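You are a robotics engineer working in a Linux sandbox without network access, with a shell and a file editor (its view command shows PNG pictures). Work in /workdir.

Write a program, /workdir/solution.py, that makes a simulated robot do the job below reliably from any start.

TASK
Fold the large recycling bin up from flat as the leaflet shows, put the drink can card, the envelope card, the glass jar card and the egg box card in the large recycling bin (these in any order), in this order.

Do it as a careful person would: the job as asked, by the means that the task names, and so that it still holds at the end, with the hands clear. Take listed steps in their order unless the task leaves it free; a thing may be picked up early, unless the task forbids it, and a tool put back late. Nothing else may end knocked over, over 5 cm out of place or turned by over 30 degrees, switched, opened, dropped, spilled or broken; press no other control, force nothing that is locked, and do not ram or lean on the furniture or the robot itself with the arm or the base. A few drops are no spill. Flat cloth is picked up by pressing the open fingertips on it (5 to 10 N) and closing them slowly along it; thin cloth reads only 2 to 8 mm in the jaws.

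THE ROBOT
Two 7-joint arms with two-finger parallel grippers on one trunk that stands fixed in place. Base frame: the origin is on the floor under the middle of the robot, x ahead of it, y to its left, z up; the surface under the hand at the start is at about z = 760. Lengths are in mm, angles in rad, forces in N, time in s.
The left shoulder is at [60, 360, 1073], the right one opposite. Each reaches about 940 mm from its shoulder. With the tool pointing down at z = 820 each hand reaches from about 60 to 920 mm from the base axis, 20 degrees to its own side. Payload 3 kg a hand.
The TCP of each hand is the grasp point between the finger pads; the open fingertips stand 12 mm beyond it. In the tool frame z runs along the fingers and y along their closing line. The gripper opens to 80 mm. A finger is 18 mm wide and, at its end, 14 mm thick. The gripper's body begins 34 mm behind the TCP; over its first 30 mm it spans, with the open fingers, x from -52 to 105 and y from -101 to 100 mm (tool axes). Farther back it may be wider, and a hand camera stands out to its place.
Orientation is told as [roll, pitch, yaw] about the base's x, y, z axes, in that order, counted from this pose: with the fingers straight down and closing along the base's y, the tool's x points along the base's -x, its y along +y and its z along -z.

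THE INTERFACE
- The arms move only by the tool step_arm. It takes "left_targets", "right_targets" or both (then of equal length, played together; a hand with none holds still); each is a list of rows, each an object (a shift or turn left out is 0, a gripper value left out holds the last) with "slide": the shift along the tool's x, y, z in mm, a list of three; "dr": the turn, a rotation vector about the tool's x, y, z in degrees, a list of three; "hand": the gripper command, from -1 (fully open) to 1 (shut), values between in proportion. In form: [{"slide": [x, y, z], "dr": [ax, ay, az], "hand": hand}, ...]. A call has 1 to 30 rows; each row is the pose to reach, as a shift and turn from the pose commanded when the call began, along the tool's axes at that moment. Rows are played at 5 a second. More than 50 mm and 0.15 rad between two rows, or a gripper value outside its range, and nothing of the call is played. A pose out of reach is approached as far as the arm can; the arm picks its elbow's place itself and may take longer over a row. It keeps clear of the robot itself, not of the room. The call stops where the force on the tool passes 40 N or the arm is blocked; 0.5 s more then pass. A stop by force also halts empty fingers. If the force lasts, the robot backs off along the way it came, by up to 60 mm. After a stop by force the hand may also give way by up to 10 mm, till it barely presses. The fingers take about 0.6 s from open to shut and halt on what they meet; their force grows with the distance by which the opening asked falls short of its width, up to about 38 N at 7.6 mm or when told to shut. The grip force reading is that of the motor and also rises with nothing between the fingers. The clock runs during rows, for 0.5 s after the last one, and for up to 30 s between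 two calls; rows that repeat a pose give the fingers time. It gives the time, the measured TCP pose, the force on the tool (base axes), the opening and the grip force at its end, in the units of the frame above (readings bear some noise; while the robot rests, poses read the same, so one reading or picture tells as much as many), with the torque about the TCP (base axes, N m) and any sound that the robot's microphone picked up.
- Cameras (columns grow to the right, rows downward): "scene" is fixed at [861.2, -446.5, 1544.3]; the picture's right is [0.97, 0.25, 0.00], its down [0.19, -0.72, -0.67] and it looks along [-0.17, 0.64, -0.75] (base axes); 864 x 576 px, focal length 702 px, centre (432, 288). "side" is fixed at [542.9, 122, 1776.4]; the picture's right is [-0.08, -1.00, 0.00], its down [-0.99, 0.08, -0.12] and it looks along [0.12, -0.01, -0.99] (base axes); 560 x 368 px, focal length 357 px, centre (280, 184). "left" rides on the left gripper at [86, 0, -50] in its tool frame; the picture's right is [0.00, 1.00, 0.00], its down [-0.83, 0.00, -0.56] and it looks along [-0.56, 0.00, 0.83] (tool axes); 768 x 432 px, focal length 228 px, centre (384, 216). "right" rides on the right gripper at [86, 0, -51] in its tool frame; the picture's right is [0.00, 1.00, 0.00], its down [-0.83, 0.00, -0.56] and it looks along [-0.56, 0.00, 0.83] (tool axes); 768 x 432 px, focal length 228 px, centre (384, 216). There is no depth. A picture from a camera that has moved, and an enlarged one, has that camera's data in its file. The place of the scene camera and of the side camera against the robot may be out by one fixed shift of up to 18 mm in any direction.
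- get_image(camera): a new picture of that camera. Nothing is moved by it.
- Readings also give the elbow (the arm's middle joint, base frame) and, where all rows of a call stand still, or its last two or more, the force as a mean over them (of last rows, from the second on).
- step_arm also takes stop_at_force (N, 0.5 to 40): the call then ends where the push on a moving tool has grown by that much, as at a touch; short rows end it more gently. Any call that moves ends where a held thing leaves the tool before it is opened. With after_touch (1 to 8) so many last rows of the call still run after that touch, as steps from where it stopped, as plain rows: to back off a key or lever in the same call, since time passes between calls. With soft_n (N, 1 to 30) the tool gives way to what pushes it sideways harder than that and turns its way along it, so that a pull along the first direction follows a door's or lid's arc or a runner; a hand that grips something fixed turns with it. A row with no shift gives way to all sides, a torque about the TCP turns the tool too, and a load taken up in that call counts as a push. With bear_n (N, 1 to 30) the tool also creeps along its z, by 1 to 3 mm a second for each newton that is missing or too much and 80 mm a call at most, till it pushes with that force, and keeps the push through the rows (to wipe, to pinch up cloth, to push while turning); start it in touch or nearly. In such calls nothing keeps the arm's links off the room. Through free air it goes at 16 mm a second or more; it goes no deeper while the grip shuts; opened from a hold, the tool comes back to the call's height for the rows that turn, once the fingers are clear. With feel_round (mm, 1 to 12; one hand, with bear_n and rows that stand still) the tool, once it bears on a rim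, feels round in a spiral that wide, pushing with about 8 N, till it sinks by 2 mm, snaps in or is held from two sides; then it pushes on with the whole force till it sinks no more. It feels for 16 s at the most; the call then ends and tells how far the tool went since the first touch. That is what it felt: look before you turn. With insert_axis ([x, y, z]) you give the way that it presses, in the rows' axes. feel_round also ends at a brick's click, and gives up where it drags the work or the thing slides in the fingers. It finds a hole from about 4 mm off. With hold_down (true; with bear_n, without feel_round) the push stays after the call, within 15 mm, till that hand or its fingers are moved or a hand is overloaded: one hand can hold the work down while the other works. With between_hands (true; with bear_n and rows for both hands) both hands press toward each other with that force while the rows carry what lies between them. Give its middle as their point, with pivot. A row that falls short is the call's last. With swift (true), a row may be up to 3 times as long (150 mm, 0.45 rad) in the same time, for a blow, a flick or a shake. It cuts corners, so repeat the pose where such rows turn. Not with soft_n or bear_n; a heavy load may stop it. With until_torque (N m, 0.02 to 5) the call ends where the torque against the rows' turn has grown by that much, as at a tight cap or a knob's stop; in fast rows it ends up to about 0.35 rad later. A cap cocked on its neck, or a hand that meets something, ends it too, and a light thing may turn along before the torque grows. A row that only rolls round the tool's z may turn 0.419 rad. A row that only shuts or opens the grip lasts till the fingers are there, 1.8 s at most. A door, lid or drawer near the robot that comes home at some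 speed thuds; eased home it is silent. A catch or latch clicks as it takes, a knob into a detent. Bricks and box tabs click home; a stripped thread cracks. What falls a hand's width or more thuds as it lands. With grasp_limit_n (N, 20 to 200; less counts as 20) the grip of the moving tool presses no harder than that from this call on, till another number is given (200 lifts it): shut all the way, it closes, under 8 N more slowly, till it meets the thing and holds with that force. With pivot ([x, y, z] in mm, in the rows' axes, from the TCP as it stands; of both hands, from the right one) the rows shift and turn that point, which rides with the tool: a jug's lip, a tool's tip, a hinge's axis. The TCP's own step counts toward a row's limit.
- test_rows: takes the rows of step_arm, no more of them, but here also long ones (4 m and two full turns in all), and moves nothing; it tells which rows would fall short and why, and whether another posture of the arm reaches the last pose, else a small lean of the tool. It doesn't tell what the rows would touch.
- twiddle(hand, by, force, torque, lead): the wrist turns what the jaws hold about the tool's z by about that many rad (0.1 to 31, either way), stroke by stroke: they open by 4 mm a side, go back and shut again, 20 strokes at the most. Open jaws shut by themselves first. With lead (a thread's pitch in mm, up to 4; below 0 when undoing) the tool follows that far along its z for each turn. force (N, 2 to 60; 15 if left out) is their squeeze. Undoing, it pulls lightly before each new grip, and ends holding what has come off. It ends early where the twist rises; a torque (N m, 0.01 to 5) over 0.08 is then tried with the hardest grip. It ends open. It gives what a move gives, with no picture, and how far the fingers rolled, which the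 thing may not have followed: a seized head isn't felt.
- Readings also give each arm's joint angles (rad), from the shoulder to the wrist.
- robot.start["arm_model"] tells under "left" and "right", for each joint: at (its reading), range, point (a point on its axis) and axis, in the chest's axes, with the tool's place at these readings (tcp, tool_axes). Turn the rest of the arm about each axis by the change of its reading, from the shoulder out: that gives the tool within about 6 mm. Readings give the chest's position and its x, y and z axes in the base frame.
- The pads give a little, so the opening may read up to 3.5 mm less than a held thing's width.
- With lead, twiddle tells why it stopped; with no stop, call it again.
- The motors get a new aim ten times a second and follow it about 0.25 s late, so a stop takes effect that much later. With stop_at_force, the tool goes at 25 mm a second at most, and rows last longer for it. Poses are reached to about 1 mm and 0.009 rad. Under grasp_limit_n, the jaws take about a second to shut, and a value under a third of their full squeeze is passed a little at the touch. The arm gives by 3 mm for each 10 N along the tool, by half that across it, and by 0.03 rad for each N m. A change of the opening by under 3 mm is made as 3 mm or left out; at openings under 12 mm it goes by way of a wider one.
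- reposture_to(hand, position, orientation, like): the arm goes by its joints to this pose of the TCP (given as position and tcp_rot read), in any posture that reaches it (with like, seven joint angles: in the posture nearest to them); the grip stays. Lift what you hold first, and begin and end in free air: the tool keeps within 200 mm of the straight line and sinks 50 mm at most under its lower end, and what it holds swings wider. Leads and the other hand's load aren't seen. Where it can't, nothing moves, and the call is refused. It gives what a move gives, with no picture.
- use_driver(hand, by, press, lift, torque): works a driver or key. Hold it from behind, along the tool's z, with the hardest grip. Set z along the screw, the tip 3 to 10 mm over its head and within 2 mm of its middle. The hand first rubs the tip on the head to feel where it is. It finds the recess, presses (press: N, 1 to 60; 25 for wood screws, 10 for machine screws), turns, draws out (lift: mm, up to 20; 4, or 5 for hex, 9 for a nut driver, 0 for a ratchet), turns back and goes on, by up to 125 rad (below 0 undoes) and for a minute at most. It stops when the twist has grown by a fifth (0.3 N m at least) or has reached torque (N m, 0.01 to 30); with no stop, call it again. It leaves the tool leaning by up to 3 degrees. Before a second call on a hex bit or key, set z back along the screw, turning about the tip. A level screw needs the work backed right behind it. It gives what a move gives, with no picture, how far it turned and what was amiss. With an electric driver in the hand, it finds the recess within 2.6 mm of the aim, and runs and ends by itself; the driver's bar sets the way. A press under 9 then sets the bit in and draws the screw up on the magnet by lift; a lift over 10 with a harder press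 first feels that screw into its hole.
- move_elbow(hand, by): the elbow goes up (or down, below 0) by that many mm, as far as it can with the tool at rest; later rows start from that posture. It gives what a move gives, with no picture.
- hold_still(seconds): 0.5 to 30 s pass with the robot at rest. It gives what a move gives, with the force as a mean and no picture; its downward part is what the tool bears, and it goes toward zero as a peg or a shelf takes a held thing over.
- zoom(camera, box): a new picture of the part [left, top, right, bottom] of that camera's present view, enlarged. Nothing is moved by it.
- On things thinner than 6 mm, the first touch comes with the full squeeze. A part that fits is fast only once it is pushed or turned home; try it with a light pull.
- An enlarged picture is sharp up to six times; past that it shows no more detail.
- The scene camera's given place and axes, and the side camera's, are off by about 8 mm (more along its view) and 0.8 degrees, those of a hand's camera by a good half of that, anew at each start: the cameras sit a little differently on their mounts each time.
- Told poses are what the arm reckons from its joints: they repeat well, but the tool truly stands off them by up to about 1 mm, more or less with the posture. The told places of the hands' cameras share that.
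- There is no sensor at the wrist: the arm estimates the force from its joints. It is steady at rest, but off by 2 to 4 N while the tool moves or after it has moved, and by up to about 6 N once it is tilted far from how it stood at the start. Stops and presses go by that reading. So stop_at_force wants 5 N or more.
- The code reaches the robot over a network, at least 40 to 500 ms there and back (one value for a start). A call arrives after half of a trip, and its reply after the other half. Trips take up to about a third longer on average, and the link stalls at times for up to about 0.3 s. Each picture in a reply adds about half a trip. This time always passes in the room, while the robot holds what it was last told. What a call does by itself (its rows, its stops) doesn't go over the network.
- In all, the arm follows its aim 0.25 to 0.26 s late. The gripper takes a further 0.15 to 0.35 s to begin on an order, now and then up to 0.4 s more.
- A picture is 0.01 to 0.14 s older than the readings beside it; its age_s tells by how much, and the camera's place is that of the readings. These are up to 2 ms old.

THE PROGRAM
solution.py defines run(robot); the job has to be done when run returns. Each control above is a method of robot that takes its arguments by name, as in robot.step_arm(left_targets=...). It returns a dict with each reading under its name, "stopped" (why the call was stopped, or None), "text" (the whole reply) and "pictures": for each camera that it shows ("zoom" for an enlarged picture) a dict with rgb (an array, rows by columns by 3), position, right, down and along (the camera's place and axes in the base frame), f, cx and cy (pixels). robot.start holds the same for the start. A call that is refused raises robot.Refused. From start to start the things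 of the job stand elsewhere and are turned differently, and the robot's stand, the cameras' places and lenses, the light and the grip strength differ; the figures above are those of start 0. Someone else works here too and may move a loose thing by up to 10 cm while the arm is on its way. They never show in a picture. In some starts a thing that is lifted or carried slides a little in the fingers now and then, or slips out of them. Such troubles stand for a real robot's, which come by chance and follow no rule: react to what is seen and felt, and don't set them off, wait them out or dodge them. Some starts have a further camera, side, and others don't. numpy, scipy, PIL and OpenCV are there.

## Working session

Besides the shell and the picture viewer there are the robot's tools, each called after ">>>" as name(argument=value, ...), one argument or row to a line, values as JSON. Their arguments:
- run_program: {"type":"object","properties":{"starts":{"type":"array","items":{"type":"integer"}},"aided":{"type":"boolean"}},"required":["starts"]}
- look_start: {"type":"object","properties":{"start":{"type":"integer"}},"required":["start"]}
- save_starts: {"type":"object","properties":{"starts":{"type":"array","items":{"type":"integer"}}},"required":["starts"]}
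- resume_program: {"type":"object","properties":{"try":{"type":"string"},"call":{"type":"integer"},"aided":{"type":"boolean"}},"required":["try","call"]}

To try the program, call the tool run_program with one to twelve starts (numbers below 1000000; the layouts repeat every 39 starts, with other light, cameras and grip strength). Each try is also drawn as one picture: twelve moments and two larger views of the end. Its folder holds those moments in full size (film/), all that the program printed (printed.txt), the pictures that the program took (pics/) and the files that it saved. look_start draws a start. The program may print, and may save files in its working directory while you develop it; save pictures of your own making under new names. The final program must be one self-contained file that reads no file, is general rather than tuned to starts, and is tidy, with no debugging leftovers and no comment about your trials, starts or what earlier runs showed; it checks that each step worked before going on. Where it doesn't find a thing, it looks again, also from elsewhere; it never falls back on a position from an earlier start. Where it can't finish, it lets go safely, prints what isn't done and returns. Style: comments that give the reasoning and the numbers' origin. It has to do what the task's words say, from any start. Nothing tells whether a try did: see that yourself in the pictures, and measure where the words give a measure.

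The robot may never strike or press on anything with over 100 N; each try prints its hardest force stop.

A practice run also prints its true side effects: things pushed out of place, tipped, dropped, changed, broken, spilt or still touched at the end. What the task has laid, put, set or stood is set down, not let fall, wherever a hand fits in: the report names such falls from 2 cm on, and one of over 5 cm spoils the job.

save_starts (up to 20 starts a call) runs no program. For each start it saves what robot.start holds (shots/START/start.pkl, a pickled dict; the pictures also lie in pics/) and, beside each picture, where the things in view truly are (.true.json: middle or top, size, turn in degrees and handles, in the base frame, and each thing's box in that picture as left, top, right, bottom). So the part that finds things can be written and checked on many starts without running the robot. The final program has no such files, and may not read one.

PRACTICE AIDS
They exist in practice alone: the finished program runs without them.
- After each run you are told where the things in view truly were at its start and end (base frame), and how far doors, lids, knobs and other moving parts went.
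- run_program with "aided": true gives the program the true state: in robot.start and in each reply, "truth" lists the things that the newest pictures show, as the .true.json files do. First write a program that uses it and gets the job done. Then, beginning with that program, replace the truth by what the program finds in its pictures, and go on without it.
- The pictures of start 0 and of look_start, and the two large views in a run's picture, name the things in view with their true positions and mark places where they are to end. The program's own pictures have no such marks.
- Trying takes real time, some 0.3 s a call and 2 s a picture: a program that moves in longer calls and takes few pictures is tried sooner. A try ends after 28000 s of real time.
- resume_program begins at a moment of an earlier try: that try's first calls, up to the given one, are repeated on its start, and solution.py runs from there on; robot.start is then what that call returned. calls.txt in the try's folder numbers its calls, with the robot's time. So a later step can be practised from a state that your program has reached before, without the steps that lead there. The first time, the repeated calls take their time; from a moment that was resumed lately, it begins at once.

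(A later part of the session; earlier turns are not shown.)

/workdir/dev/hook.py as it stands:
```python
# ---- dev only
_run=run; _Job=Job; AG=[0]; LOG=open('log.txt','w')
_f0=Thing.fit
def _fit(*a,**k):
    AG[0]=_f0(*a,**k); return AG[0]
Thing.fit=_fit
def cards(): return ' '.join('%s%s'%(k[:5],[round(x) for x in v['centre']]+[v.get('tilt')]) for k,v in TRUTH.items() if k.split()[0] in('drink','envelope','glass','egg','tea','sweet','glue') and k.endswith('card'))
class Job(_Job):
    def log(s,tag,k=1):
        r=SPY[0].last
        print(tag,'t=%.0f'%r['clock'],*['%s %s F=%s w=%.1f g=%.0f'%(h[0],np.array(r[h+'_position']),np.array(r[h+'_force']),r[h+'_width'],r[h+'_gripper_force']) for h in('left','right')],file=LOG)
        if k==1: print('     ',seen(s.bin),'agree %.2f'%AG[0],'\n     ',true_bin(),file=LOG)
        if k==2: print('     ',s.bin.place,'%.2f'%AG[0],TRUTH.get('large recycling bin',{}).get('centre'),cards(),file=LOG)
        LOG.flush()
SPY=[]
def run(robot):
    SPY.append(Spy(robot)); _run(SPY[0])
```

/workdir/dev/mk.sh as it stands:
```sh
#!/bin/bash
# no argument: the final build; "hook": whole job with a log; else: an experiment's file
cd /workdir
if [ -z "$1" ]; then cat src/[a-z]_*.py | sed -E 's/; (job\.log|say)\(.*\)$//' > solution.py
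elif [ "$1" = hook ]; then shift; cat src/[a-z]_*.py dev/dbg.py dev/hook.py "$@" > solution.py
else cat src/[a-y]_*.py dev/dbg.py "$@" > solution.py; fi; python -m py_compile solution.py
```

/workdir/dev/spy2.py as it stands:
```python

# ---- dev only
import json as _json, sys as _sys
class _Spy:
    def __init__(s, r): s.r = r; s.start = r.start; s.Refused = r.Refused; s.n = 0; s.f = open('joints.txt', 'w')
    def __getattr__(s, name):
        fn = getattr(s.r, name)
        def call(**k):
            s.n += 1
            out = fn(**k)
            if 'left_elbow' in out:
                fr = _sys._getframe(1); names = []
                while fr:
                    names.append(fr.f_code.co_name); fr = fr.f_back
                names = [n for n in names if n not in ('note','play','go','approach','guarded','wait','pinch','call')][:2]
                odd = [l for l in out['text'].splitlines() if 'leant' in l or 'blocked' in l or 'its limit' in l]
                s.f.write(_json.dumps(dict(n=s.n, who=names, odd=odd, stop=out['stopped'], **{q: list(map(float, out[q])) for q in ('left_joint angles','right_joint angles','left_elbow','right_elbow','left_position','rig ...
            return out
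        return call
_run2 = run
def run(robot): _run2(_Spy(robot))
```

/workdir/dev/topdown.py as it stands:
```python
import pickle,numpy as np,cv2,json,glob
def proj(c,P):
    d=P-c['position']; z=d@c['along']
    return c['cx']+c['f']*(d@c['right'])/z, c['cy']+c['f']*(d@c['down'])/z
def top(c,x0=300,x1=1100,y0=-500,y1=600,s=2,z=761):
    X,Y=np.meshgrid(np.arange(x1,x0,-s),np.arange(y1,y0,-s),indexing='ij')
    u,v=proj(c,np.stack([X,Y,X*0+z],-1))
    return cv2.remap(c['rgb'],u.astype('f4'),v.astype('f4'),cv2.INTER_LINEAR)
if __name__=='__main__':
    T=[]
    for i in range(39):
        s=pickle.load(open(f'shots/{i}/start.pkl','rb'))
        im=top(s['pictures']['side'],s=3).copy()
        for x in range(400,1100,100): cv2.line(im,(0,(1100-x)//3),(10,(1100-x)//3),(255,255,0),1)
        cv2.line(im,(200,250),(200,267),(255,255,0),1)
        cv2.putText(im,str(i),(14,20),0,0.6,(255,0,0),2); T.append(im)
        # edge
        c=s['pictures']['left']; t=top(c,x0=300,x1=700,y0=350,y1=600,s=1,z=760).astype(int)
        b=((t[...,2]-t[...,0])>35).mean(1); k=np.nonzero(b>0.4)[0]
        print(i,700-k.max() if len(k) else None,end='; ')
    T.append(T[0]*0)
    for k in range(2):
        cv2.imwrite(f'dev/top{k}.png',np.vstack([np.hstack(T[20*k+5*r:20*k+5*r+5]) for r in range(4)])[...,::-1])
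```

```bash
cd /workdir; ls runs/092_start500110/pics | head -12; cat runs/093_start500110/printed.txt | head -30; python3 - <<'E'
from PIL import Image
import glob
fs=sorted(glob.glob('/workdir/runs/092_start500110/pics/*_left.png'))[:6]
print(fs)
ims=[Image.open(f).convert('RGB') for f in fs[2:6]]
W=Image.new('RGB',(1536,864))
for i,im in enumerate(ims): W.paste(im,((i%2)*768,(i//2)*432))
W.save('/workdir/dev/t.png')
E
```

```text
000_left.json
000_left.png
000_right.json
000_right.png
000_scene.json
000_scene.png
000_side.json
000_side.png
002_right.json
002_right.png
004_left.json
004_left.png
clock: 22.7
left_position: [581.6, 174.4, 777.9]
left_tcp_rot: [0.274, 0.0, -1.569]
left_force: [-0.4, 0.6, -0.9]
left_torque: [-0.27, 0.01, 0.01]
left_width: 0.0
left_gripper_force: 0.1
left_joint angles: [0.463, 0.539, -0.152, 2.316, -0.37, 0.035, -0.86]
left_elbow: [274.0, 268.0, 1302.1]
right_position: [479.8, -299.7, 1039.9]
right_tcp_rot: [-0.005, 0.0, 0.0]
right_force: [1.1, -0.8, -1.6]
right_torque: [-0.03, -0.01, 0.01]
right_width: 0.0
right_gripper_force: 20.3
right_joint angles: [0.124, -0.335, 0.019, 2.513, 0.002, 0.963, 0.141]
right_elbow: [33.9, -362.0, 1398.8]
left joints allow a turn about the tool's z of: [3.316, -4.189]
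chest position: [-0.2, 0.1, 1073.1]
chest axes: [[1.0, 0.0001, 0.0], [-0.0001, 1.0, 0.0], [0.0, 0.0, 1.0]]
stops so far: 1, the hardest at 40 N
stopped in row 8 (left hand): the force on the tool passed its limit at 40 N (the readings are from after the stop); the commanded pose is now the measured one
['/workdir/runs/092_start500110/pics/000_left.png', '/workdir/runs/092_start500110/pics/004_left.png', '/workdir/runs/092_start500110/pics/007_left.png', '/workdir/runs/092_start500110/pics/009_left.png', '/workdir/runs/092_start500110/pics/012_left.png', '/workdir/runs/092_start500110/pics/021_left.png']
```

View /workdir/dev/t.png

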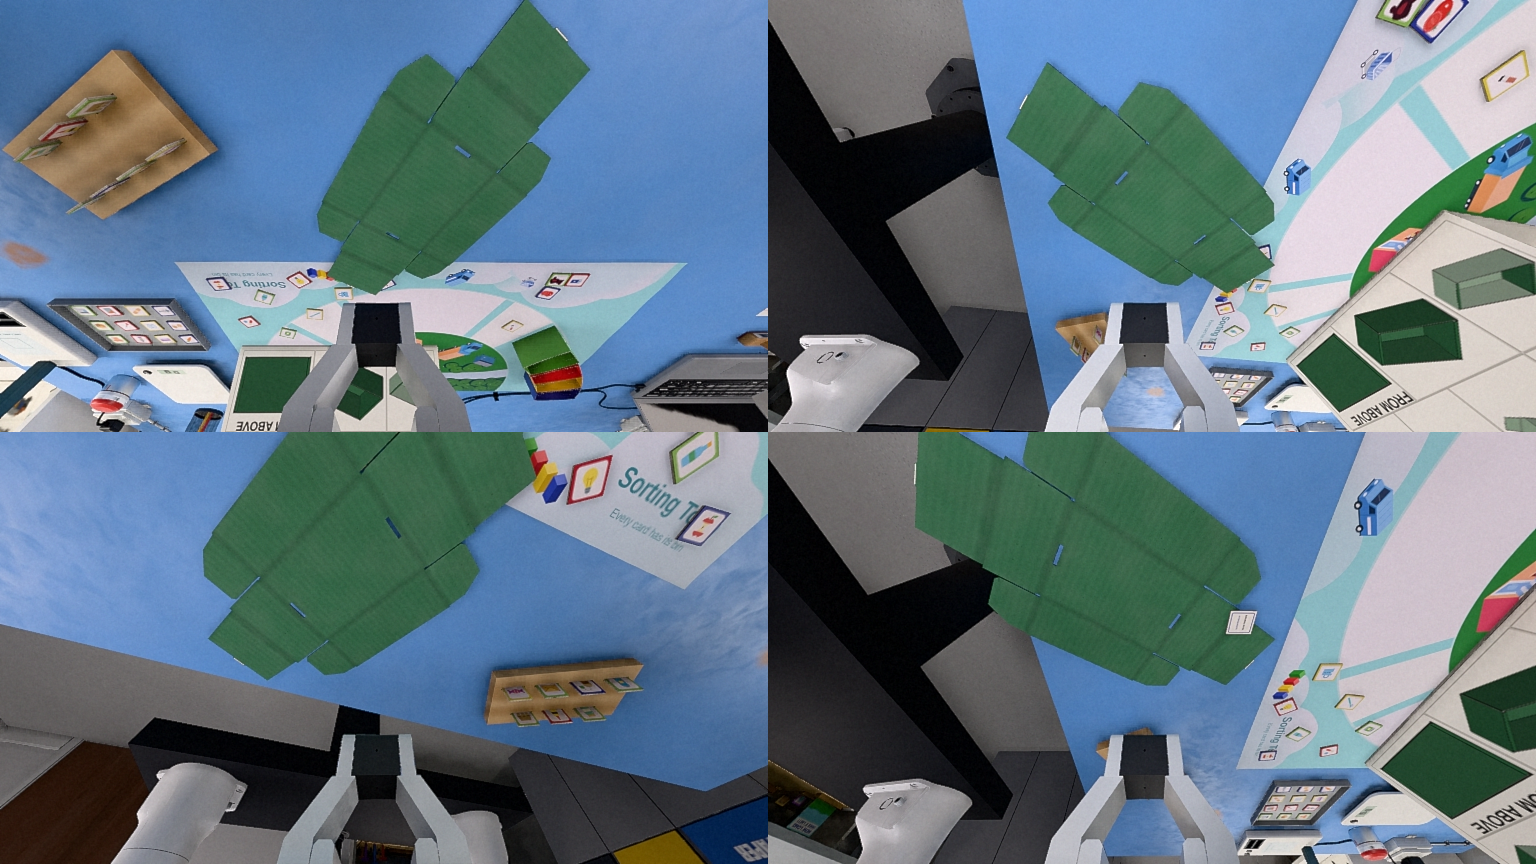

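```bash
cd /workdir; dev/mk.sh; cp solution.py dev/final_elbow.py; cat dev/final_elbow.py dev/spy2.py > solution.py; python -m py_compile solution.py; awk 'length>110' dev/final_elbow.py | head; head -c 600 dev/lay.json; echo; cat dev/lay.py | head -20
```

```text
[[426, -11.965878421547536], [426, -22.21210071962819], [474, 3.3670450761701503], [479, -78.50173397499347], [503, -111.67064680944057], [569, -223.79510479444488], [573, -123.21301784843922], [442, -136.42148034305387], [511, -119.87634937016291], [433, -8.499638429311283], [532, -19.499638429311283], [453, 148.68710340193914], [586, -154.67064680944057], [429, -61.65485521512771], [517, -165.62819385905527], [525, -99.76085458049371], [559, 46.23914541950627], [463, -109.01548249755447], [568, -137.70955131346767], [524, 39.31725397433108], [483, -116.91114659807107], [383, -123.34100933562
import pickle,json,glob,numpy as np,sys
sys.path.insert(0,'/workdir/dev')
from topdown import top
def things(i):
    th={}
    for f in glob.glob(f'/workdir/shots/{i}/pics/*.true.json'):
        for t in json.load(open(f))['things']:
            th[t['name']+('_goal' if 'top' in t else '')]=t
    return th
if __name__=='__main__':
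  out=[]
  for i in range(39):
    s=pickle.load(open(f'shots/{i}/start.pkl','rb')); th=things(i)
    c=s['pictures']['left']; t=top(c,x0=300,x1=700,y0=350,y1=600,s=1,z=760).astype(int)
    b=((t[...,2]-t[...,0])>35).mean(1); k=np.nonzero(b>0.4)[0]; e=700-k.max() if len(k) else 0
    b=th['large recycling bin']; h=th.get('card holder')
    if h is None:
        cs=[t for k,t in th.items() if k.endswith(' card')]; h={'centre':list(np.mean([t['centre'] for t in cs],0).round()),'yaw':cs[0]['yaw']}
    a=np.radians(h['yaw']); ym=h['centre'][1]+95*abs(np.sin(a))+50*abs(np.cos(a))
    print(i,'edge',e,'bin',b['centre'][:2],b['yaw'],'holder',h['centre'][:2],h['yaw'],'ymax %.0f'%ym, 'reachR %.0f'%np.hypot(e+130-60,ym+240+360))
```

```bash
cd /workdir; python3 dev/lay.py 2>&1 | cut -c1-100 | awk '{print $1,$3,$5,$6,$7,"ymax",$(NF-2)}' | paste - - ; python3 -c "
print([(n,n%39) for n in (500019,500131,500136)])"
```

```text
0 426 [644.0, 284.0] 23.0 ymax ymax	1 426 [640.0, 166.0] -124.0 ymax -22
2 474 [665.0, 274.0] -113.0 ymax 3	3 479 [624.0, 191.0] 154.0 ymax -79
4 503 [620.0, 141.0] 146.0 ymax -112	5 569 [752.0, 119.0] -80.0 ymax -224
6 573 [770.0, 176.0] 103.0 ymax -123	7 442 [633.0, 70.0] -144.0 ymax ymax
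8 511 [668.0, 218.0] 108.0 ymax -120	9 433 [606.0, 244.0] 94.0 ymax -8
10 532 [729.0, 167.0] 99.0 ymax -19	11 453 [520.0, 258.0] 78.0 ymax ymax
12 586 [719.0, 66.0] 86.0 ymax -155	13 429 [636.0, 174.0] 148.0 ymax -62
14 517 [710.0, 204.0] 114.0 ymax -166	15 525 [738.0, 172.0] 120.0 ymax -100
16 559 [722.0, 261.0] -29.0 ymax 46	17 463 [634.0, 206.0] 89.0 ymax -113.0
18 568 [730.0, 256.0] -86.0 ymax -138	19 524 [723.0, 225.0] -86.0 ymax 39
20 483 [670.0, 137.0] -148.0 ymax -117	21 383 [589.0, 225.0] -4.0 ymax -123
22 514 [747.0, 343.0] -46.0 ymax 6	23 447 [584.0, 58.0] -68.0 ymax -103.0
24 488 [519.0, 224.0] 78.0 ymax -15	25 519 [599.0, 113.0] -43.0 ymax -94
26 422 [651.0, 183.0] 110.0 ymax -136	27 384 [559.0, 176.0] 36.0 ymax -64
28 479 [625.0, 224.0] 68.0 ymax 20	29 417 [659.0, 117.0] -175.0 ymax -224
30 528 [681.0, 96.0] -161.0 ymax -35	31 481 [702.0, 229.0] -180.0 ymax 6
32 525 [702.0, 213.0] -97.0 ymax -73	33 531 [743.0, 199.0] 55.0 ymax ymax
34 436 [632.0, 364.0] -73.0 ymax -21	35 516 [736.0, 238.0] 104.0 ymax 3
36 436 [594.0, 258.0] -92.0 ymax ymax	37 385 [573.0, 141.0] 163.0 ymax ymax
38 380 [584.0, 306.0] -175.0 ymax -52	
[(500019, 0), (500131, 34), (500136, 0)]
```

>>> run_program(
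  starts=[500173,500170,500149,500147,500160,500157,500163,500159,500142,500148,500152,500174],
)

```text
start 500173: the program ran to its end; ended at 550 s after 300 calls; force stops 0; side effects: none; picture: runs/098_start500173/film.png
truly, at the start (base frame, mm): large recycling bin middle [573.0, 141.0, 763.0], turned 163.0 degrees; drink can card middle [434.0, -155.0, 786.0], turned -5.0 degrees; large recycling bin top [572.0, 137.0, 764.0], turned 163.0 degrees; envelope card middle [525.0, -162.0, 786.0], turned -5.0 degrees; glass jar card middle [461.0, -101.0, 786.0], turned -5.0 degrees; egg box card middle [553.0, -108.0, 786.0], turned -5.0 degrees; large recycling bin front wall middle [597.0, 217.0, 762.0], turned to 0.0 degrees (shut 90.0, open 0.0); large recycling bin right front ear middle [505.0, 244.0, 761.0], turned to 0.2 degrees (shut 90.0, open 0.0); large recycling bin left front ear middle [687.0, 187.0, 763.0], turned to -0.0 degrees (shut 90.0, open 0.0); sweet wrapper card middle [571.0, -166.0, 786.0], turned -5.0 degrees; large recycling bin right outer wall middle [473.0, 172.0, 762.0], turned to 0.2 degrees (shut 90.0, open 0.0); large recycling bin right wall top middle [444.0, 182.0, 761.0], turned to 0.1 degrees (shut 90.0, open 0.0); teddy card middle [738.0, 411.0, 762.0], turned -92.0 degrees; tea bag card middle [479.0, -158.0, 786.0], turned -5.0 degrees; large recycling bin left outer wall middle [673.0, 110.0, 764.0], turned to 0.0 degrees (shut 90.0, open 0.0); large recycling bin right inner wall middle [415.0, 191.0, 761.0], turned to 0.1 degrees (shut 90.0, open 0.0)
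truly, at the end (base frame, mm): 
truly, parts that move: large recycling bin front wall turns from 90 (shut) to 0 (open) degrees: 0 at the start, 0 to 153.5 on the way, 90.2 at the end; large recycling bin right front ear turns from 90 (shut) to 0 (open) degrees: 0.2 at the start, -27.5 to 172.1 on the way, 89.4 at the end; large recycling bin left front ear turns from 90 (shut) to 0 (open) degrees: -0 at the start, -27.5 to 172.1 on the way, 89.4 at the end; large recycling bin right outer wall turns from 90 (shut) to 0 (open) degrees: 0.2 at the start, -0.2 to 90.4 on the way, 89.5 at the end; large recycling bin right wall top turns from 90 (shut) to 0 (open) degrees: 0.1 at the start, -0.1 to 103.7 on the way, 91.9 at the end; large recycling bin left outer wall turns from 90 (shut) to 0 (open) degrees: 0 at the start, -0.4 to 90.4 on the way, 89.5 at the end; large recycling bin right inner wall turns from 90 (shut) to 0 (open) degrees: 0.1 at the start, -0.1 to 97.1 on the way, 87.3 at the end; large recycling bin right back ear turns from 90 (shut) to 0 (open) degrees: -0 at the start, -28.4 to 172.1 on the way, 89.4 at the end

start 500170: the program ran to its end; ended at 546 s after 257 calls; force stops 0; side effects: none; picture: runs/098_start500170/film.png
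truly, at the start (base frame, mm): large recycling bin middle [632.0, 364.0, 761.0], turned -73.0 degrees; drink can card middle [517.0, -155.0, 786.0], turned 22.0 degrees; large recycling bin top [636.0, 366.0, 762.0], turned -73.0 degrees; envelope card middle [602.0, -120.0, 786.0], turned 22.0 degrees; glass jar card middle [517.0, -94.0, 786.0], turned 22.0 degrees; egg box card middle [603.0, -59.0, 786.0], turned 22.0 degrees; tea bag card middle [560.0, -137.0, 786.0], turned 22.0 degrees; glue tube card middle [560.0, -77.0, 786.0], turned 22.0 degrees; card holder middle [571.0, -103.0, 769.0], turned 22.0 degrees; sweet wrapper card middle [645.0, -102.0, 786.0], turned 22.0 degrees; large recycling bin front wall middle [556.0, 341.0, 761.0], turned to -0.0 degrees (shut 90.0, open 0.0); large recycling bin left front ear middle [529.0, 433.0, 761.0], turned to 0.0 degrees (shut 90.0, open 0.0); large recycling bin right front ear middle [585.0, 250.0, 761.0], turned to -0.0 degrees (shut 90.0, open 0.0); large recycling bin left outer wall middle [601.0, 464.0, 761.0], turned to -0.0 degrees (shut 90.0, open 0.0); large recycling bin right outer wall middle [662.0, 264.0, 761.0], turned to -0.1 degrees (shut 90.0, open 0.0); large recycling bin left wall top middle [592.0, 494.0, 761.0], turned to 0.0 degrees (shut 90.0, open 0.0)
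truly, at the end (base frame, mm): large recycling bin middle [495.0, 239.0, 761.0], turned 90.0 degrees; drink can card middle [511.0, 264.0, 763.0], turned 180.0 degrees; large recycling bin top [491.0, 239.0, 762.0], turned 90.0 degrees; envelope card middle [511.0, 210.0, 763.0], turned -180.0 degrees; glass jar card middle [475.0, 266.0, 763.0], turned -180.0 degrees; egg box card middle [476.0, 209.0, 763.0], turned -180.0 degrees; large recycling bin right wall top middle [494.0, 313.0, 818.0], turned to 90.9 degrees (shut 90.0, open 0.0); large recycling bin right back ear middle [465.0, 312.0, 788.0], turned to 89.4 degrees (shut 90.0, open 0.0); large recycling bin right outer wall middle [494.0, 315.0, 790.0], turned to 89.5 degrees (shut 90.0, open 0.0); large recycling bin right inner wall middle [494.0, 310.0, 790.0], turned to 88.4 degrees (shut 90.0, open 0.0); large recycling bin right front ear middle [523.0, 313.0, 788.0], turned to 89.4 degrees (shut 90.0, open 0.0); large recycling bin back wall middle [444.0, 239.0, 790.0], turned to 90.1 degrees (shut 90.0, open 0.0); large recycling bin front wall middle [546.0, 239.0, 790.0], turned to 90.2 degrees (shut 90.0, open 0.0); large recycling bin left wall top middle [495.0, 165.0, 818.0], turned to 91.5 degrees (shut 90.0, open 0.0); large recycling bin left back ear middle [466.0, 165.0, 788.0], turned to 89.4 degrees (shut 90.0, open 0.0); large recycling bin left inner wall middle [495.0, 168.0, 790.0], turned to 87.7 degrees (shut 90.0, open 0.0)
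truly, parts that move: large recycling bin front wall turns from 90 (shut) to 0 (open) degrees: -0 at the start, -0 to 154.7 on the way, 90.2 at the end; large recycling bin left front ear turns from 90 (shut) to 0 (open) degrees: 0 at the start, -32.1 to 172.1 on the way, 89.4 at the end; large recycling bin right front ear turns from 90 (shut) to 0 (open) degrees: -0 at the start, -32.1 to 172.1 on the way, 89.4 at the end; large recycling bin left outer wall turns from 90 (shut) to 0 (open) degrees: -0 at the start, -0 to 90.5 on the way, 89.5 at the end; large recycling bin right outer wall turns from 90 (shut) to 0 (open) degrees: -0.1 at the start, -0.4 to 90.4 on the way, 89.5 at the end; large recycling bin left wall top turns from 90 (shut) to 0 (open) degrees: 0 at the start, 0 to 103.5 on the way, 91.5 at the end; large recycling bin right wall top turns from 90 (shut) to 0 (open) degrees: 0 at the start, -1 to 102.4 on the way, 90.9 at the end; large recycling bin right inner wall turns from 90 (shut) to 0 (open) degrees: 0 at the start, 0 to 91.5 on the way, 88.4 at the end

start 500149: the program ran to its end; ended at 549 s after 263 calls; force stops 0; side effects: none; picture: runs/098_start500149/film.png
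truly, at the start (base frame, mm): large recycling bin middle [636.0, 174.0, 761.0], turned 148.0 degrees; drink can card middle [628.0, -218.0, 786.0], turned 117.0 degrees; large recycling bin top [634.0, 170.0, 762.0], turned 148.0 degrees; envelope card middle [587.0, -136.0, 786.0], turned 117.0 degrees; glass jar card middle [568.0, -223.0, 786.0], turned 117.0 degrees; egg box card middle [526.0, -141.0, 786.0], turned 117.0 degrees; glue tube card middle [547.0, -182.0, 786.0], turned 117.0 degrees; tea bag card middle [607.0, -177.0, 786.0], turned 117.0 degrees; large recycling bin back wall middle [593.0, 106.0, 761.0], turned to -0.0 degrees (shut 90.0, open 0.0); large recycling bin front wall middle [678.0, 241.0, 761.0], turned to -0.0 degrees (shut 90.0, open 0.0); large recycling bin right outer wall middle [547.0, 229.0, 761.0], turned to 0.6 degrees (shut 90.0, open 0.0); large recycling bin left outer wall middle [724.0, 118.0, 763.0], turned to 1.6 degrees (shut 90.0, open 0.0); card holder middle [572.0, -169.0, 769.0], turned 117.0 degrees; large recycling bin right back ear middle [513.0, 159.0, 761.0], turned to 0.4 degrees (shut 90.0, open 0.0); large recycling bin left back ear middle [675.0, 57.0, 762.0], turned to -0.0 degrees (shut 90.0, open 0.0); large recycling bin right front ear middle [596.0, 291.0, 761.0], turned to 0.2 degrees (shut 90.0, open 0.0)
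truly, at the end (base frame, mm): 
truly, parts that move: large recycling bin back wall turns from 90 (shut) to 0 (open) degrees: -0 at the start, -0 to 151.8 on the way, 90.3 at the end; large recycling bin front wall turns from 90 (shut) to 0 (open) degrees: -0 at the start, -0 to 153.9 on the way, 89.8 at the end; large recycling bin right outer wall turns from 90 (shut) to 0 (open) degrees: 0.6 at the start, 0 to 90.4 on the way, 89.5 at the end; large recycling bin left outer wall turns from 90 (shut) to 0 (open) degrees: 1.6 at the start, -0.1 to 90.4 on the way, 89.5 at the end; large recycling bin right back ear turns from 90 (shut) to 0 (open) degrees: 0.4 at the start, -24.8 to 172 on the way, 89.4 at the end; large recycling bin left back ear turns from 90 (shut) to 0 (open) degrees: -0 at the start, -24.8 to 172 on the way, 89.4 at the end; large recycling bin right front ear turns from 90 (shut) to 0 (open) degrees: 0.2 at the start, -28.1 to 172 on the way, 89.4 at the end; large recycling bin left front ear turns from 90 (shut) to 0 (open) degrees: -0 at the start, -28.2 to 172 on the way, 89.4 at the end

start 500147: the program ran to its end; ended at 468 s after 251 calls; force stops 0; side effects: none; picture: runs/098_start500147/film.png
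truly, at the start (base frame, mm): large recycling bin middle [520.0, 258.0, 761.0], turned 78.0 degrees; drink can card middle [619.0, -52.0, 786.0], turned 88.0 degrees; large recycling bin top [516.0, 259.0, 762.0], turned 78.0 degrees; envelope card middle [622.0, 40.0, 786.0], turned 88.0 degrees; glass jar card middle [564.0, -27.0, 786.0], turned 88.0 degrees; egg box card middle [567.0, 65.0, 786.0], turned 88.0 degrees; large recycling bin right back ear middle [464.0, 368.0, 761.0], turned to -0.0 degrees (shut 90.0, open 0.0); large recycling bin back wall middle [442.0, 275.0, 761.0], turned to -0.0 degrees (shut 90.0, open 0.0); large recycling bin right outer wall middle [542.0, 360.0, 761.0], turned to 0.0 degrees (shut 90.0, open 0.0); large recycling bin right wall top middle [548.0, 390.0, 761.0], turned to -0.0 degrees (shut 90.0, open 0.0); large recycling bin right inner wall middle [555.0, 420.0, 761.0], turned to -0.0 degrees (shut 90.0, open 0.0); large recycling bin right front ear middle [616.0, 335.0, 761.0], turned to -0.0 degrees (shut 90.0, open 0.0); large recycling bin front wall middle [598.0, 242.0, 761.0], turned to -0.0 degrees (shut 90.0, open 0.0); large recycling bin left back ear middle [424.0, 181.0, 761.0], turned to 0.0 degrees (shut 90.0, open 0.0); large recycling bin left outer wall middle [498.0, 156.0, 761.0], turned to 0.0 degrees (shut 90.0, open 0.0); tea bag card middle [621.0, -6.0, 786.0], turned 88.0 degrees
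truly, at the end (base frame, mm): 
truly, parts that move: large recycling bin right back ear turns from 90 (shut) to 0 (open) degrees: -0 at the start, -29.1 to 172.1 on the way, 89.5 at the end; large recycling bin back wall turns from 90 (shut) to 0 (open) degrees: -0 at the start, -0 to 154.1 on the way, 90.4 at the end; large recycling bin right outer wall turns from 90 (shut) to 0 (open) degrees: 0 at the start, 0 to 90.4 on the way, 89.5 at the end; large recycling bin right wall top turns from 90 (shut) to 0 (open) degrees: -0 at the start, -0 to 103.6 on the way, 94.6 at the end; large recycling bin right inner wall turns from 90 (shut) to 0 (open) degrees: -0 at the start, -0 to 104.4 on the way, 84.6 at the end; large recycling bin right front ear turns from 90 (shut) to 0 (open) degrees: -0 at the start, -35.9 to 172.1 on the way, 89.4 at the end; large recycling bin front wall turns from 90 (shut) to 0 (open) degrees: -0 at the start, -0 to 155.6 on the way, 90.1 at the end; large recycling bin left back ear turns from 90 (shut) to 0 (open) degrees: 0 at the start, -29.1 to 172.1 on the way, 89.4 at the end

start 500160: the program ran to its end; ended at 444 s after 235 calls; force stops 0; side effects: none; picture: runs/098_start500160/film.png
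truly, at the start (base frame, mm): large recycling bin middle [519.0, 225.0, 761.0], turned 78.0 degrees; drink can card middle [544.0, -178.0, 786.0], turned 108.0 degrees; large recycling bin top [515.0, 225.0, 762.0], turned 78.0 degrees; envelope card middle [516.0, -90.0, 786.0], turned 108.0 degrees; glass jar card middle [483.0, -173.0, 786.0], turned 108.0 degrees; egg box card middle [455.0, -85.0, 786.0], turned 108.0 degrees; large recycling bin back wall middle [441.0, 241.0, 761.0], turned to -0.0 degrees (shut 90.0, open 0.0); large recycling bin right outer wall middle [541.0, 327.0, 761.0], turned to 0.0 degrees (shut 90.0, open 0.0); large recycling bin right back ear middle [463.0, 334.0, 761.0], turned to -0.0 degrees (shut 90.0, open 0.0); large recycling bin front wall middle [597.0, 208.0, 761.0], turned to -0.0 degrees (shut 90.0, open 0.0); large recycling bin right wall top middle [547.0, 357.0, 761.0], turned to -0.0 degrees (shut 90.0, open 0.0); large recycling bin right front ear middle [615.0, 302.0, 761.0], turned to -0.0 degrees (shut 90.0, open 0.0); large recycling bin right inner wall middle [553.0, 386.0, 761.0], turned to -0.0 degrees (shut 90.0, open 0.0); large recycling bin left outer wall middle [497.0, 122.0, 761.0], turned to 0.0 degrees (shut 90.0, open 0.0); large recycling bin left back ear middle [423.0, 147.0, 761.0], turned to 0.0 degrees (shut 90.0, open 0.0); large recycling bin left front ear middle [575.0, 115.0, 761.0], turned to -0.0 degrees (shut 90.0, open 0.0)
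truly, at the end (base frame, mm): 
truly, parts that move: large recycling bin back wall turns from 90 (shut) to 0 (open) degrees: -0 at the start, -0 to 154.9 on the way, 90.2 at the end; large recycling bin right outer wall turns from 90 (shut) to 0 (open) degrees: 0 at the start, 0 to 90.4 on the way, 89.5 at the end; large recycling bin right back ear turns from 90 (shut) to 0 (open) degrees: -0 at the start, -33.1 to 172.1 on the way, 89.4 at the end; large recycling bin front wall turns from 90 (shut) to 0 (open) degrees: -0 at the start, -0 to 155.2 on the way, 90 at the end; large recycling bin right wall top turns from 90 (shut) to 0 (open) degrees: -0 at the start, -0 to 103.6 on the way, 92.6 at the end; large recycling bin right front ear turns from 90 (shut) to 0 (open) degrees: -0 at the start, -34.1 to 172.1 on the way, 89.4 at the end; large recycling bin right inner wall turns from 90 (shut) to 0 (open) degrees: -0 at the start, -0 to 92.8 on the way, 86.7 at the end; large recycling bin left outer wall turns from 90 (shut) to 0 (open) degrees: 0 at the start, -0.1 to 90.4 on the way, 89.5 at the end

start 500157: the program ran to its end; ended at 500 s after 265 calls; force stops 0; side effects: none; picture: runs/098_start500157/film.png
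truly, at the start (base frame, mm): large recycling bin middle [589.0, 225.0, 762.0], turned -4.0 degrees; drink can card middle [443.0, -205.0, 786.0], turned -12.0 degrees; large recycling bin top [589.0, 229.0, 763.0], turned -4.0 degrees; envelope card middle [533.0, -224.0, 786.0], turned -12.0 degrees; glass jar card middle [477.0, -155.0, 786.0], turned -12.0 degrees; egg box card middle [567.0, -174.0, 786.0], turned -12.0 degrees; sweet wrapper card middle [578.0, -233.0, 786.0], turned -12.0 degrees; tea bag card middle [488.0, -215.0, 786.0], turned -12.0 degrees; large recycling bin left front ear middle [489.0, 153.0, 761.0], turned to 0.0 degrees (shut 90.0, open 0.0); large recycling bin front wall middle [584.0, 145.0, 762.0], turned to -0.0 degrees (shut 90.0, open 0.0); large recycling bin left outer wall middle [485.0, 231.0, 761.0], turned to 0.3 degrees (shut 90.0, open 0.0); glue tube card middle [522.0, -165.0, 786.0], turned -12.0 degrees; card holder middle [516.0, -192.0, 769.0], turned -12.0 degrees; large recycling bin left wall top middle [454.0, 233.0, 761.0], turned to 0.1 degrees (shut 90.0, open 0.0); large recycling bin left inner wall middle [424.0, 235.0, 761.0], turned to 0.1 degrees (shut 90.0, open 0.0); large recycling bin right front ear middle [680.0, 141.0, 763.0], turned to -0.0 degrees (shut 90.0, open 0.0)
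truly, at the end (base frame, mm): large recycling bin middle [519.0, 238.0, 761.0], turned 90.0 degrees; drink can card middle [539.0, 266.0, 763.0], turned -1.0 degrees; large recycling bin top [515.0, 238.0, 762.0], turned 90.0 degrees; envelope card middle [537.0, 209.0, 763.0], turned -1.0 degrees; glass jar card middle [501.0, 265.0, 763.0], turned 0.0 degrees; egg box card middle [500.0, 211.0, 763.0], turned -1.0 degrees; large recycling bin right wall top middle [519.0, 312.0, 818.0], turned to 91.3 degrees (shut 90.0, open 0.0); large recycling bin right back ear middle [490.0, 312.0, 788.0], turned to 89.4 degrees (shut 90.0, open 0.0); large recycling bin right outer wall middle [519.0, 314.0, 790.0], turned to 89.5 degrees (shut 90.0, open 0.0); large recycling bin right inner wall middle [519.0, 309.0, 790.0], turned to 88.0 degrees (shut 90.0, open 0.0); large recycling bin right front ear middle [548.0, 311.0, 788.0], turned to 89.4 degrees (shut 90.0, open 0.0); large recycling bin back wall middle [468.0, 238.0, 790.0], turned to 90.0 degrees (shut 90.0, open 0.0); tea bag card middle [488.0, -215.0, 786.0], turned -12.0 degrees; large recycling bin front wall middle [570.0, 238.0, 790.0], turned to 89.4 degrees (shut 90.0, open 0.0); sweet wrapper card middle [578.0, -233.0, 786.0], turned -12.0 degrees; large recycling bin left wall top middle [518.0, 164.0, 818.0], turned to 94.4 degrees (shut 90.0, open 0.0)
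truly, parts that move: large recycling bin left front ear turns from 90 (shut) to 0 (open) degrees: 0 at the start, -27.6 to 172.1 on the way, 89.4 at the end; large recycling bin front wall turns from 90 (shut) to 0 (open) degrees: -0 at the start, -0 to 153.7 on the way, 89.4 at the end; large recycling bin left outer wall turns from 90 (shut) to 0 (open) degrees: 0.3 at the start, -0 to 90.4 on the way, 89.5 at the end; large recycling bin left wall top turns from 90 (shut) to 0 (open) degrees: 0.1 at the start, -0.1 to 103.8 on the way, 94.4 at the end; large recycling bin left inner wall turns from 90 (shut) to 0 (open) degrees: 0.1 at the start, -0.1 to 107.7 on the way, 84.8 at the end; large recycling bin right front ear turns from 90 (shut) to 0 (open) degrees: -0 at the start, -27.6 to 172.1 on the way, 89.4 at the end; large recycling bin left back ear turns from 90 (shut) to 0 (open) degrees: 0.1 at the start, -30.4 to 172.1 on the way, 89.4 at the end; large recycling bin back wall turns from 90 (shut) to 0 (open) degrees: -0 at the start, -0 to 154.4 on the way, 90 at the end

start 500163: the program ran to its end; ended at 504 s after 257 calls; force stops 0; side effects: none; picture: runs/098_start500163/film.png
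truly, at the start (base frame, mm): large recycling bin middle [559.0, 176.0, 761.0], turned 36.0 degrees; drink can card middle [504.0, -243.0, 786.0], turned 73.0 degrees; large recycling bin top [556.0, 179.0, 762.0], turned 36.0 degrees; envelope card middle [532.0, -155.0, 786.0], turned 73.0 degrees; glass jar card middle [458.0, -204.0, 786.0], turned 73.0 degrees; egg box card middle [485.0, -117.0, 786.0], turned 73.0 degrees; tea bag card middle [518.0, -199.0, 786.0], turned 73.0 degrees; large recycling bin right back ear middle [591.0, 295.0, 761.0], turned to -0.0 degrees (shut 90.0, open 0.0); sweet wrapper card middle [546.0, -111.0, 786.0], turned 73.0 degrees; large recycling bin right outer wall middle [644.0, 237.0, 761.0], turned to 0.1 degrees (shut 90.0, open 0.0); large recycling bin back wall middle [512.0, 240.0, 761.0], turned to 0.0 degrees (shut 90.0, open 0.0); large recycling bin right wall top middle [669.0, 255.0, 761.0], turned to 0.0 degrees (shut 90.0, open 0.0); glue tube card middle [472.0, -160.0, 786.0], turned 73.0 degrees; card holder middle [498.0, -169.0, 769.0], turned 73.0 degrees; large recycling bin right inner wall middle [693.0, 272.0, 761.0], turned to 0.0 degrees (shut 90.0, open 0.0); large recycling bin right front ear middle [682.0, 168.0, 761.0], turned to 0.2 degrees (shut 90.0, open 0.0)
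truly, at the end (base frame, mm): 
truly, parts that move: large recycling bin right back ear turns from 90 (shut) to 0 (open) degrees: -0 at the start, -32.2 to 172.1 on the way, 89.4 at the end; large recycling bin right outer wall turns from 90 (shut) to 0 (open) degrees: 0.1 at the start, 0 to 90.1 on the way, 89.5 at the end; large recycling bin back wall turns from 90 (shut) to 0 (open) degrees: 0 at the start, 0 to 154.7 on the way, 90.3 at the end; large recycling bin right wall top turns from 90 (shut) to 0 (open) degrees: 0 at the start, 0 to 101.6 on the way, 90.7 at the end; large recycling bin right inner wall turns from 90 (shut) to 0 (open) degrees: 0 at the start, 0 to 100.5 on the way, 88.6 at the end; large recycling bin right front ear turns from 90 (shut) to 0 (open) degrees: 0.2 at the start, -32.1 to 172.1 on the way, 89.4 at the end; large recycling bin left back ear turns from 90 (shut) to 0 (open) degrees: 0 at the start, -32.1 to 172.1 on the way, 89.4 at the end; large recycling bin left outer wall turns from 90 (shut) to 0 (open) degrees: 0 at the start, -0.1 to 90.3 on the way, 89.5 at the end

start 500159: the program ran to its end; ended at 516 s after 238 calls; force stops 0; side effects: none; picture: runs/098_start500159/film.png
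truly, at the start (base frame, mm): large recycling bin middle [584.0, 58.0, 761.0], turned -68.0 degrees; drink can card middle [628.0, -173.0, 786.0], turned -103.0 degrees; large recycling bin top [588.0, 59.0, 762.0], turned -68.0 degrees; envelope card middle [608.0, -263.0, 786.0], turned -103.0 degrees; glass jar card middle [678.0, -208.0, 786.0], turned -103.0 degrees; egg box card middle [657.0, -298.0, 786.0], turned -103.0 degrees; sweet wrapper card middle [597.0, -308.0, 786.0], turned -103.0 degrees; large recycling bin left front ear middle [476.0, 116.0, 761.0], turned to -0.0 degrees (shut 90.0, open 0.0); large recycling bin front wall middle [511.0, 27.0, 761.0], turned to -0.0 degrees (shut 90.0, open 0.0); tea bag card middle [618.0, -218.0, 786.0], turned -103.0 degrees; large recycling bin left outer wall middle [545.0, 154.0, 761.0], turned to 0.0 degrees (shut 90.0, open 0.0); glue tube card middle [667.0, -253.0, 786.0], turned -103.0 degrees; large recycling bin left wall top middle [533.0, 183.0, 761.0], turned to -0.0 degrees (shut 90.0, open 0.0); card holder middle [640.0, -247.0, 769.0], turned -103.0 degrees; large recycling bin left inner wall middle [521.0, 211.0, 761.0], turned to -0.0 degrees (shut 90.0, open 0.0); large recycling bin right front ear middle [549.0, -60.0, 761.0], turned to -0.0 degrees (shut 90.0, open 0.0)
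truly, at the end (base frame, mm): large recycling bin middle [564.0, 190.0, 761.0], turned 90.0 degrees; drink can card middle [581.0, 218.0, 763.0], turned 0.0 degrees; large recycling bin top [560.0, 190.0, 762.0], turned 90.0 degrees; envelope card middle [581.0, 165.0, 763.0], turned 0.0 degrees; glass jar card middle [547.0, 217.0, 763.0], turned 0.0 degrees; egg box card middle [545.0, 161.0, 763.0], turned 0.0 degrees; large recycling bin right wall top middle [564.0, 264.0, 818.0], turned to 92.1 degrees (shut 90.0, open 0.0); large recycling bin right back ear middle [535.0, 264.0, 788.0], turned to 89.4 degrees (shut 90.0, open 0.0); sweet wrapper card middle [596.0, -308.0, 786.0], turned -103.0 degrees; large recycling bin right outer wall middle [564.0, 266.0, 790.0], turned to 89.5 degrees (shut 90.0, open 0.0); large recycling bin right inner wall middle [564.0, 261.0, 790.0], turned to 87.2 degrees (shut 90.0, open 0.0); large recycling bin right front ear middle [593.0, 264.0, 788.0], turned to 89.4 degrees (shut 90.0, open 0.0); large recycling bin back wall middle [513.0, 190.0, 790.0], turned to 90.1 degrees (shut 90.0, open 0.0)
truly, parts that move: large recycling bin left front ear turns from 90 (shut) to 0 (open) degrees: -0 at the start, -28.6 to 172.1 on the way, 89.4 at the end; large recycling bin front wall turns from 90 (shut) to 0 (open) degrees: -0 at the start, -0 to 153.9 on the way, 90.2 at the end; large recycling bin left outer wall turns from 90 (shut) to 0 (open) degrees: 0 at the start, 0 to 90.4 on the way, 89.5 at the end; large recycling bin left wall top turns from 90 (shut) to 0 (open) degrees: -0 at the start, -0 to 103.8 on the way, 90.9 at the end; large recycling bin left inner wall turns from 90 (shut) to 0 (open) degrees: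 -0 at the start, -0 to 105.9 on the way, 88.3 at the end; large recycling bin right front ear turns from 90 (shut) to 0 (open) degrees: -0 at the start, -28.6 to 172.1 on the way, 89.4 at the end; large recycling bin left back ear turns from 90 (shut) to 0 (open) degrees: 0 at the start, -31.4 to 172.1 on the way, 89.4 at the end; large recycling bin right outer wall turns from 90 (shut) to 0 (open) degrees: 0 at the start, -0.1 to 89.8 on the way, 89.5 at the end

start 500142: the program ran to its end; ended at 465 s after 251 calls; force stops 0; side effects: none; picture: runs/098_start500142/film.png
truly, at the start (base frame, mm): large recycling bin middle [770.0, 176.0, 761.0], turned 103.0 degrees; drink can card middle [785.0, -155.0, 786.0], turned -149.0 degrees; large recycling bin top [766.0, 175.0, 762.0], turned 103.0 degrees; envelope card middle [706.0, -202.0, 786.0], turned -149.0 degrees; glass jar card middle [794.0, -215.0, 786.0], turned -149.0 degrees; egg box card middle [715.0, -262.0, 786.0], turned -149.0 degrees; large recycling bin right back ear middle [672.0, 251.0, 761.0], turned to -0.0 degrees (shut 90.0, open 0.0); large recycling bin back wall middle [693.0, 158.0, 761.0], turned to -0.0 degrees (shut 90.0, open 0.0); large recycling bin right outer wall middle [746.0, 278.0, 761.0], turned to 0.0 degrees (shut 90.0, open 0.0); large recycling bin right wall top middle [739.0, 308.0, 761.0], turned to -0.0 degrees (shut 90.0, open 0.0); large recycling bin left back ear middle [717.0, 65.0, 761.0], turned to 0.0 degrees (shut 90.0, open 0.0); large recycling bin right inner wall middle [732.0, 337.0, 761.0], turned to -0.0 degrees (shut 90.0, open 0.0); large recycling bin left outer wall middle [794.0, 75.0, 761.0], turned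 to 0.0 degrees (shut 90.0, open 0.0); large recycling bin right front ear middle [824.0, 287.0, 761.0], turned to -0.0 degrees (shut 90.0, open 0.0); large recycling bin front wall middle [848.0, 195.0, 761.0], turned to -0.0 degrees (shut 90.0, open 0.0); large recycling bin left wall top middle [801.0, 45.0, 761.0], turned to -0.0 degrees (shut 90.0, open 0.0)
truly, at the end (base frame, mm): large recycling bin middle [646.0, 115.0, 761.0], turned -90.0 degrees; drink can card middle [664.0, 143.0, 763.0], turned 0.0 degrees; large recycling bin top [650.0, 115.0, 762.0], turned -90.0 degrees; envelope card middle [666.0, 88.0, 763.0], turned 0.0 degrees; glass jar card middle [626.0, 144.0, 763.0], turned 1.0 degrees; egg box card middle [630.0, 86.0, 763.0], turned 0.0 degrees
truly, parts that move: large recycling bin right back ear turns from 90 (shut) to 0 (open) degrees: -0 at the start, -27.5 to 172 on the way, 89.4 at the end; large recycling bin back wall turns from 90 (shut) to 0 (open) degrees: -0 at the start, -0 to 153.5 on the way, 89.9 at the end; large recycling bin right outer wall turns from 90 (shut) to 0 (open) degrees: 0 at the start, 0 to 90.4 on the way, 89.5 at the end; large recycling bin right wall top turns from 90 (shut) to 0 (open) degrees: -0 at the start, -0 to 103.5 on the way, 90.9 at the end; large recycling bin left back ear turns from 90 (shut) to 0 (open) degrees: 0 at the start, -27.5 to 172 on the way, 89.4 at the end; large recycling bin right inner wall turns from 90 (shut) to 0 (open) degrees: -0 at the start, -0 to 95.9 on the way, 88.4 at the end; large recycling bin left outer wall turns from 90 (shut) to 0 (open) degrees: 0 at the start, -0.4 to 90.4 on the way, 89.5 at the end; large recycling bin right front ear turns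 from 90 (shut) to 0 (open) degrees: -0 at the start, -27.5 to 172 on the way, 89.4 at the end

start 500148: the program ran to its end; ended at 435 s after 240 calls; force stops 0; side effects: none; picture: runs/098_start500148/film.png
truly, at the start (base frame, mm): large recycling bin middle [719.0, 66.0, 761.0], turned 86.0 degrees; drink can card middle [648.0, -216.0, 786.0], turned -61.0 degrees; large recycling bin top [715.0, 66.0, 762.0], turned 86.0 degrees; envelope card middle [694.0, -296.0, 786.0], turned -61.0 degrees; glass jar card middle [709.0, -209.0, 786.0], turned -61.0 degrees; egg box card middle [754.0, -289.0, 786.0], turned -61.0 degrees; large recycling bin right back ear middle [648.0, 166.0, 761.0], turned to -0.0 degrees (shut 90.0, open 0.0); large recycling bin back wall middle [640.0, 71.0, 761.0], turned to -0.0 degrees (shut 90.0, open 0.0); large recycling bin right outer wall middle [726.0, 170.0, 761.0], turned to 0.0 degrees (shut 90.0, open 0.0); large recycling bin right wall top middle [728.0, 201.0, 761.0], turned to -0.0 degrees (shut 90.0, open 0.0); large recycling bin right inner wall middle [730.0, 231.0, 761.0], turned to -0.0 degrees (shut 90.0, open 0.0); large recycling bin left back ear middle [636.0, -25.0, 761.0], turned to 0.0 degrees (shut 90.0, open 0.0); large recycling bin right front ear middle [803.0, 156.0, 761.0], turned to -0.0 degrees (shut 90.0, open 0.0); large recycling bin left outer wall middle [713.0, -39.0, 761.0], turned to 0.0 degrees (shut 90.0, open 0.0); large recycling bin front wall middle [799.0, 61.0, 761.0], turned to -0.0 degrees (shut 90.0, open 0.0); tea bag card middle [671.0, -256.0, 786.0], turned -61.0 degrees
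truly, at the end (base frame, mm): large recycling bin middle [644.0, 118.0, 761.0], turned -90.0 degrees; drink can card middle [661.0, 147.0, 763.0], turned 1.0 degrees; large recycling bin top [648.0, 118.0, 762.0], turned -90.0 degrees; envelope card middle [661.0, 90.0, 763.0], turned 1.0 degrees; glass jar card middle [626.0, 145.0, 763.0], turned 0.0 degrees; egg box card middle [624.0, 89.0, 763.0], turned 1.0 degrees
truly, parts that move: large recycling bin right back ear turns from 90 (shut) to 0 (open) degrees: -0 at the start, -27.5 to 172.1 on the way, 89.4 at the end; large recycling bin back wall turns from 90 (shut) to 0 (open) degrees: -0 at the start, -0 to 152.8 on the way, 90.1 at the end; large recycling bin right outer wall turns from 90 (shut) to 0 (open) degrees: 0 at the start, -0.1 to 90.4 on the way, 89.5 at the end; large recycling bin right wall top turns from 90 (shut) to 0 (open) degrees: -0 at the start, -0 to 103.6 on the way, 91.4 at the end; large recycling bin right inner wall turns from 90 (shut) to 0 (open) degrees: -0 at the start, -0 to 107.9 on the way, 87.8 at the end; large recycling bin left back ear turns from 90 (shut) to 0 (open) degrees: 0 at the start, -27.5 to 172.1 on the way, 89.4 at the end; large recycling bin right front ear turns from 90 (shut) to 0 (open) degrees: -0 at the start, -27.6 to 172.1 on the way, 89.4 at the end; large recycling bin left outer wall turns from 90 (shut) to 0 (open) degrees: 0 at the start, -0.1 to 90.4 on the way, 89.5 at the end

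start 500152: the program ran to its end; ended at 578 s after 261 calls; force stops 0; side effects: none; picture: runs/098_start500152/film.png
truly, at the start (base frame, mm): large recycling bin middle [722.0, 261.0, 761.0], turned -29.0 degrees; drink can card middle [680.0, 16.0, 786.0], turned -100.0 degrees; large recycling bin top [724.0, 264.0, 762.0], turned -29.0 degrees; envelope card middle [664.0, -74.0, 786.0], turned -100.0 degrees; glass jar card middle [731.0, -16.0, 786.0], turned -100.0 degrees; egg box card middle [716.0, -106.0, 786.0], turned -100.0 degrees; sweet wrapper card middle [656.0, -120.0, 786.0], turned -100.0 degrees; large recycling bin left inner wall middle [577.0, 341.0, 761.0], turned to 0.0 degrees (shut 90.0, open 0.0); large recycling bin left front ear middle [600.0, 239.0, 761.0], turned to -0.0 degrees (shut 90.0, open 0.0); glue tube card middle [723.0, -61.0, 786.0], turned -100.0 degrees; tea bag card middle [672.0, -29.0, 786.0], turned -100.0 degrees; large recycling bin left wall top middle [604.0, 327.0, 761.0], turned to -0.0 degrees (shut 90.0, open 0.0); card holder middle [696.0, -56.0, 769.0], turned -100.0 degrees; large recycling bin left outer wall middle [630.0, 312.0, 761.0], turned to -0.0 degrees (shut 90.0, open 0.0); large recycling bin front wall middle [683.0, 191.0, 761.0], turned to -0.0 degrees (shut 90.0, open 0.0); large recycling bin left back ear middle [676.0, 375.0, 761.0], turned to -0.0 degrees (shut 90.0, open 0.0)
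truly, at the end (base frame, mm): 
truly, parts that move: large recycling bin left inner wall turns from 90 (shut) to 0 (open) degrees: 0 at the start, -0.1 to 92.1 on the way, 87.5 at the end; large recycling bin left front ear turns from 90 (shut) to 0 (open) degrees: -0 at the start, -34 to 172.1 on the way, 89.4 at the end; large recycling bin left wall top turns from 90 (shut) to 0 (open) degrees: -0 at the start, -0.1 to 103.4 on the way, 91.7 at the end; large recycling bin left outer wall turns from 90 (shut) to 0 (open) degrees: -0 at the start, -0 to 90.4 on the way, 89.5 at the end; large recycling bin front wall turns from 90 (shut) to 0 (open) degrees: -0 at the start, -0 to 155.1 on the way, 90.2 at the end; large recycling bin left back ear turns from 90 (shut) to 0 (open) degrees: -0 at the start, -28 to 172.1 on the way, 89.4 at the end; large recycling bin back wall turns from 90 (shut) to 0 (open) degrees: -0 at the start, -0 to 153.8 on the way, 90.2 at the end; large recycling bin right front ear turns from 90 (shut) to 0 (open) degrees: 0 at the start, -34 to 172.1 on the way, 89.4 at the end

start 500174: the program ran to its end; ended at 499 s after 271 calls; force stops 0; side effects: none; picture: runs/098_start500174/film.png
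truly, at the start (base frame, mm): large recycling bin middle [584.0, 306.0, 762.0], turned -175.0 degrees; drink can card middle [568.0, -230.0, 786.0], turned 55.0 degrees; large recycling bin top [584.0, 302.0, 763.0], turned -175.0 degrees; envelope card middle [621.0, -155.0, 786.0], turned 55.0 degrees; glass jar card middle [536.0, -179.0, 786.0], turned 55.0 degrees; egg box card middle [589.0, -104.0, 786.0], turned 55.0 degrees; tea bag card middle [595.0, -193.0, 786.0], turned 55.0 degrees; glue tube card middle [563.0, -141.0, 786.0], turned 55.0 degrees; card holder middle [585.0, -158.0, 769.0], turned 55.0 degrees; sweet wrapper card middle [648.0, -118.0, 786.0], turned 55.0 degrees; large recycling bin right outer wall middle [480.0, 298.0, 761.0], turned to 0.4 degrees (shut 90.0, open 0.0); large recycling bin right wall top middle [449.0, 295.0, 761.0], turned to 0.2 degrees (shut 90.0, open 0.0); large recycling bin right back ear middle [495.0, 221.0, 761.0], turned to 0.2 degrees (shut 90.0, open 0.0); large recycling bin right front ear middle [482.0, 376.0, 761.0], turned to 0.5 degrees (shut 90.0, open 0.0); large recycling bin back wall middle [590.0, 227.0, 762.0], turned to -0.0 degrees (shut 90.0, open 0.0); large recycling bin front wall middle [577.0, 385.0, 762.0], turned to 0.0 degrees (shut 90.0, open 0.0)
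truly, at the end (base frame, mm): 
truly, parts that move: large recycling bin right outer wall turns from 90 (shut) to 0 (open) degrees: 0.4 at the start, -0.3 to 90.4 on the way, 89.5 at the end; large recycling bin right wall top turns from 90 (shut) to 0 (open) degrees: 0.2 at the start, -1 to 103.5 on the way, 91.9 at the end; large recycling bin right back ear turns from 90 (shut) to 0 (open) degrees: 0.2 at the start, -28.5 to 172.1 on the way, 89.4 at the end; large recycling bin right front ear turns from 90 (shut) to 0 (open) degrees: 0.5 at the start, -30 to 172.1 on the way, 89.4 at the end; large recycling bin back wall turns from 90 (shut) to 0 (open) degrees: -0 at the start, -0 to 154 on the way, 90.4 at the end; large recycling bin front wall turns from 90 (shut) to 0 (open) degrees: 0 at the start, 0 to 154.3 on the way, 89.9 at the end; large recycling bin right inner wall turns from 90 (shut) to 0 (open) degrees: 0.2 at the start, -0.1 to 97.6 on the way, 87.4 at the end; large recycling bin left back ear turns from 90 (shut) to 0 (open) degrees: -0 at the start, -28.5 to 172.1 on the way, 89.4 at the end
```

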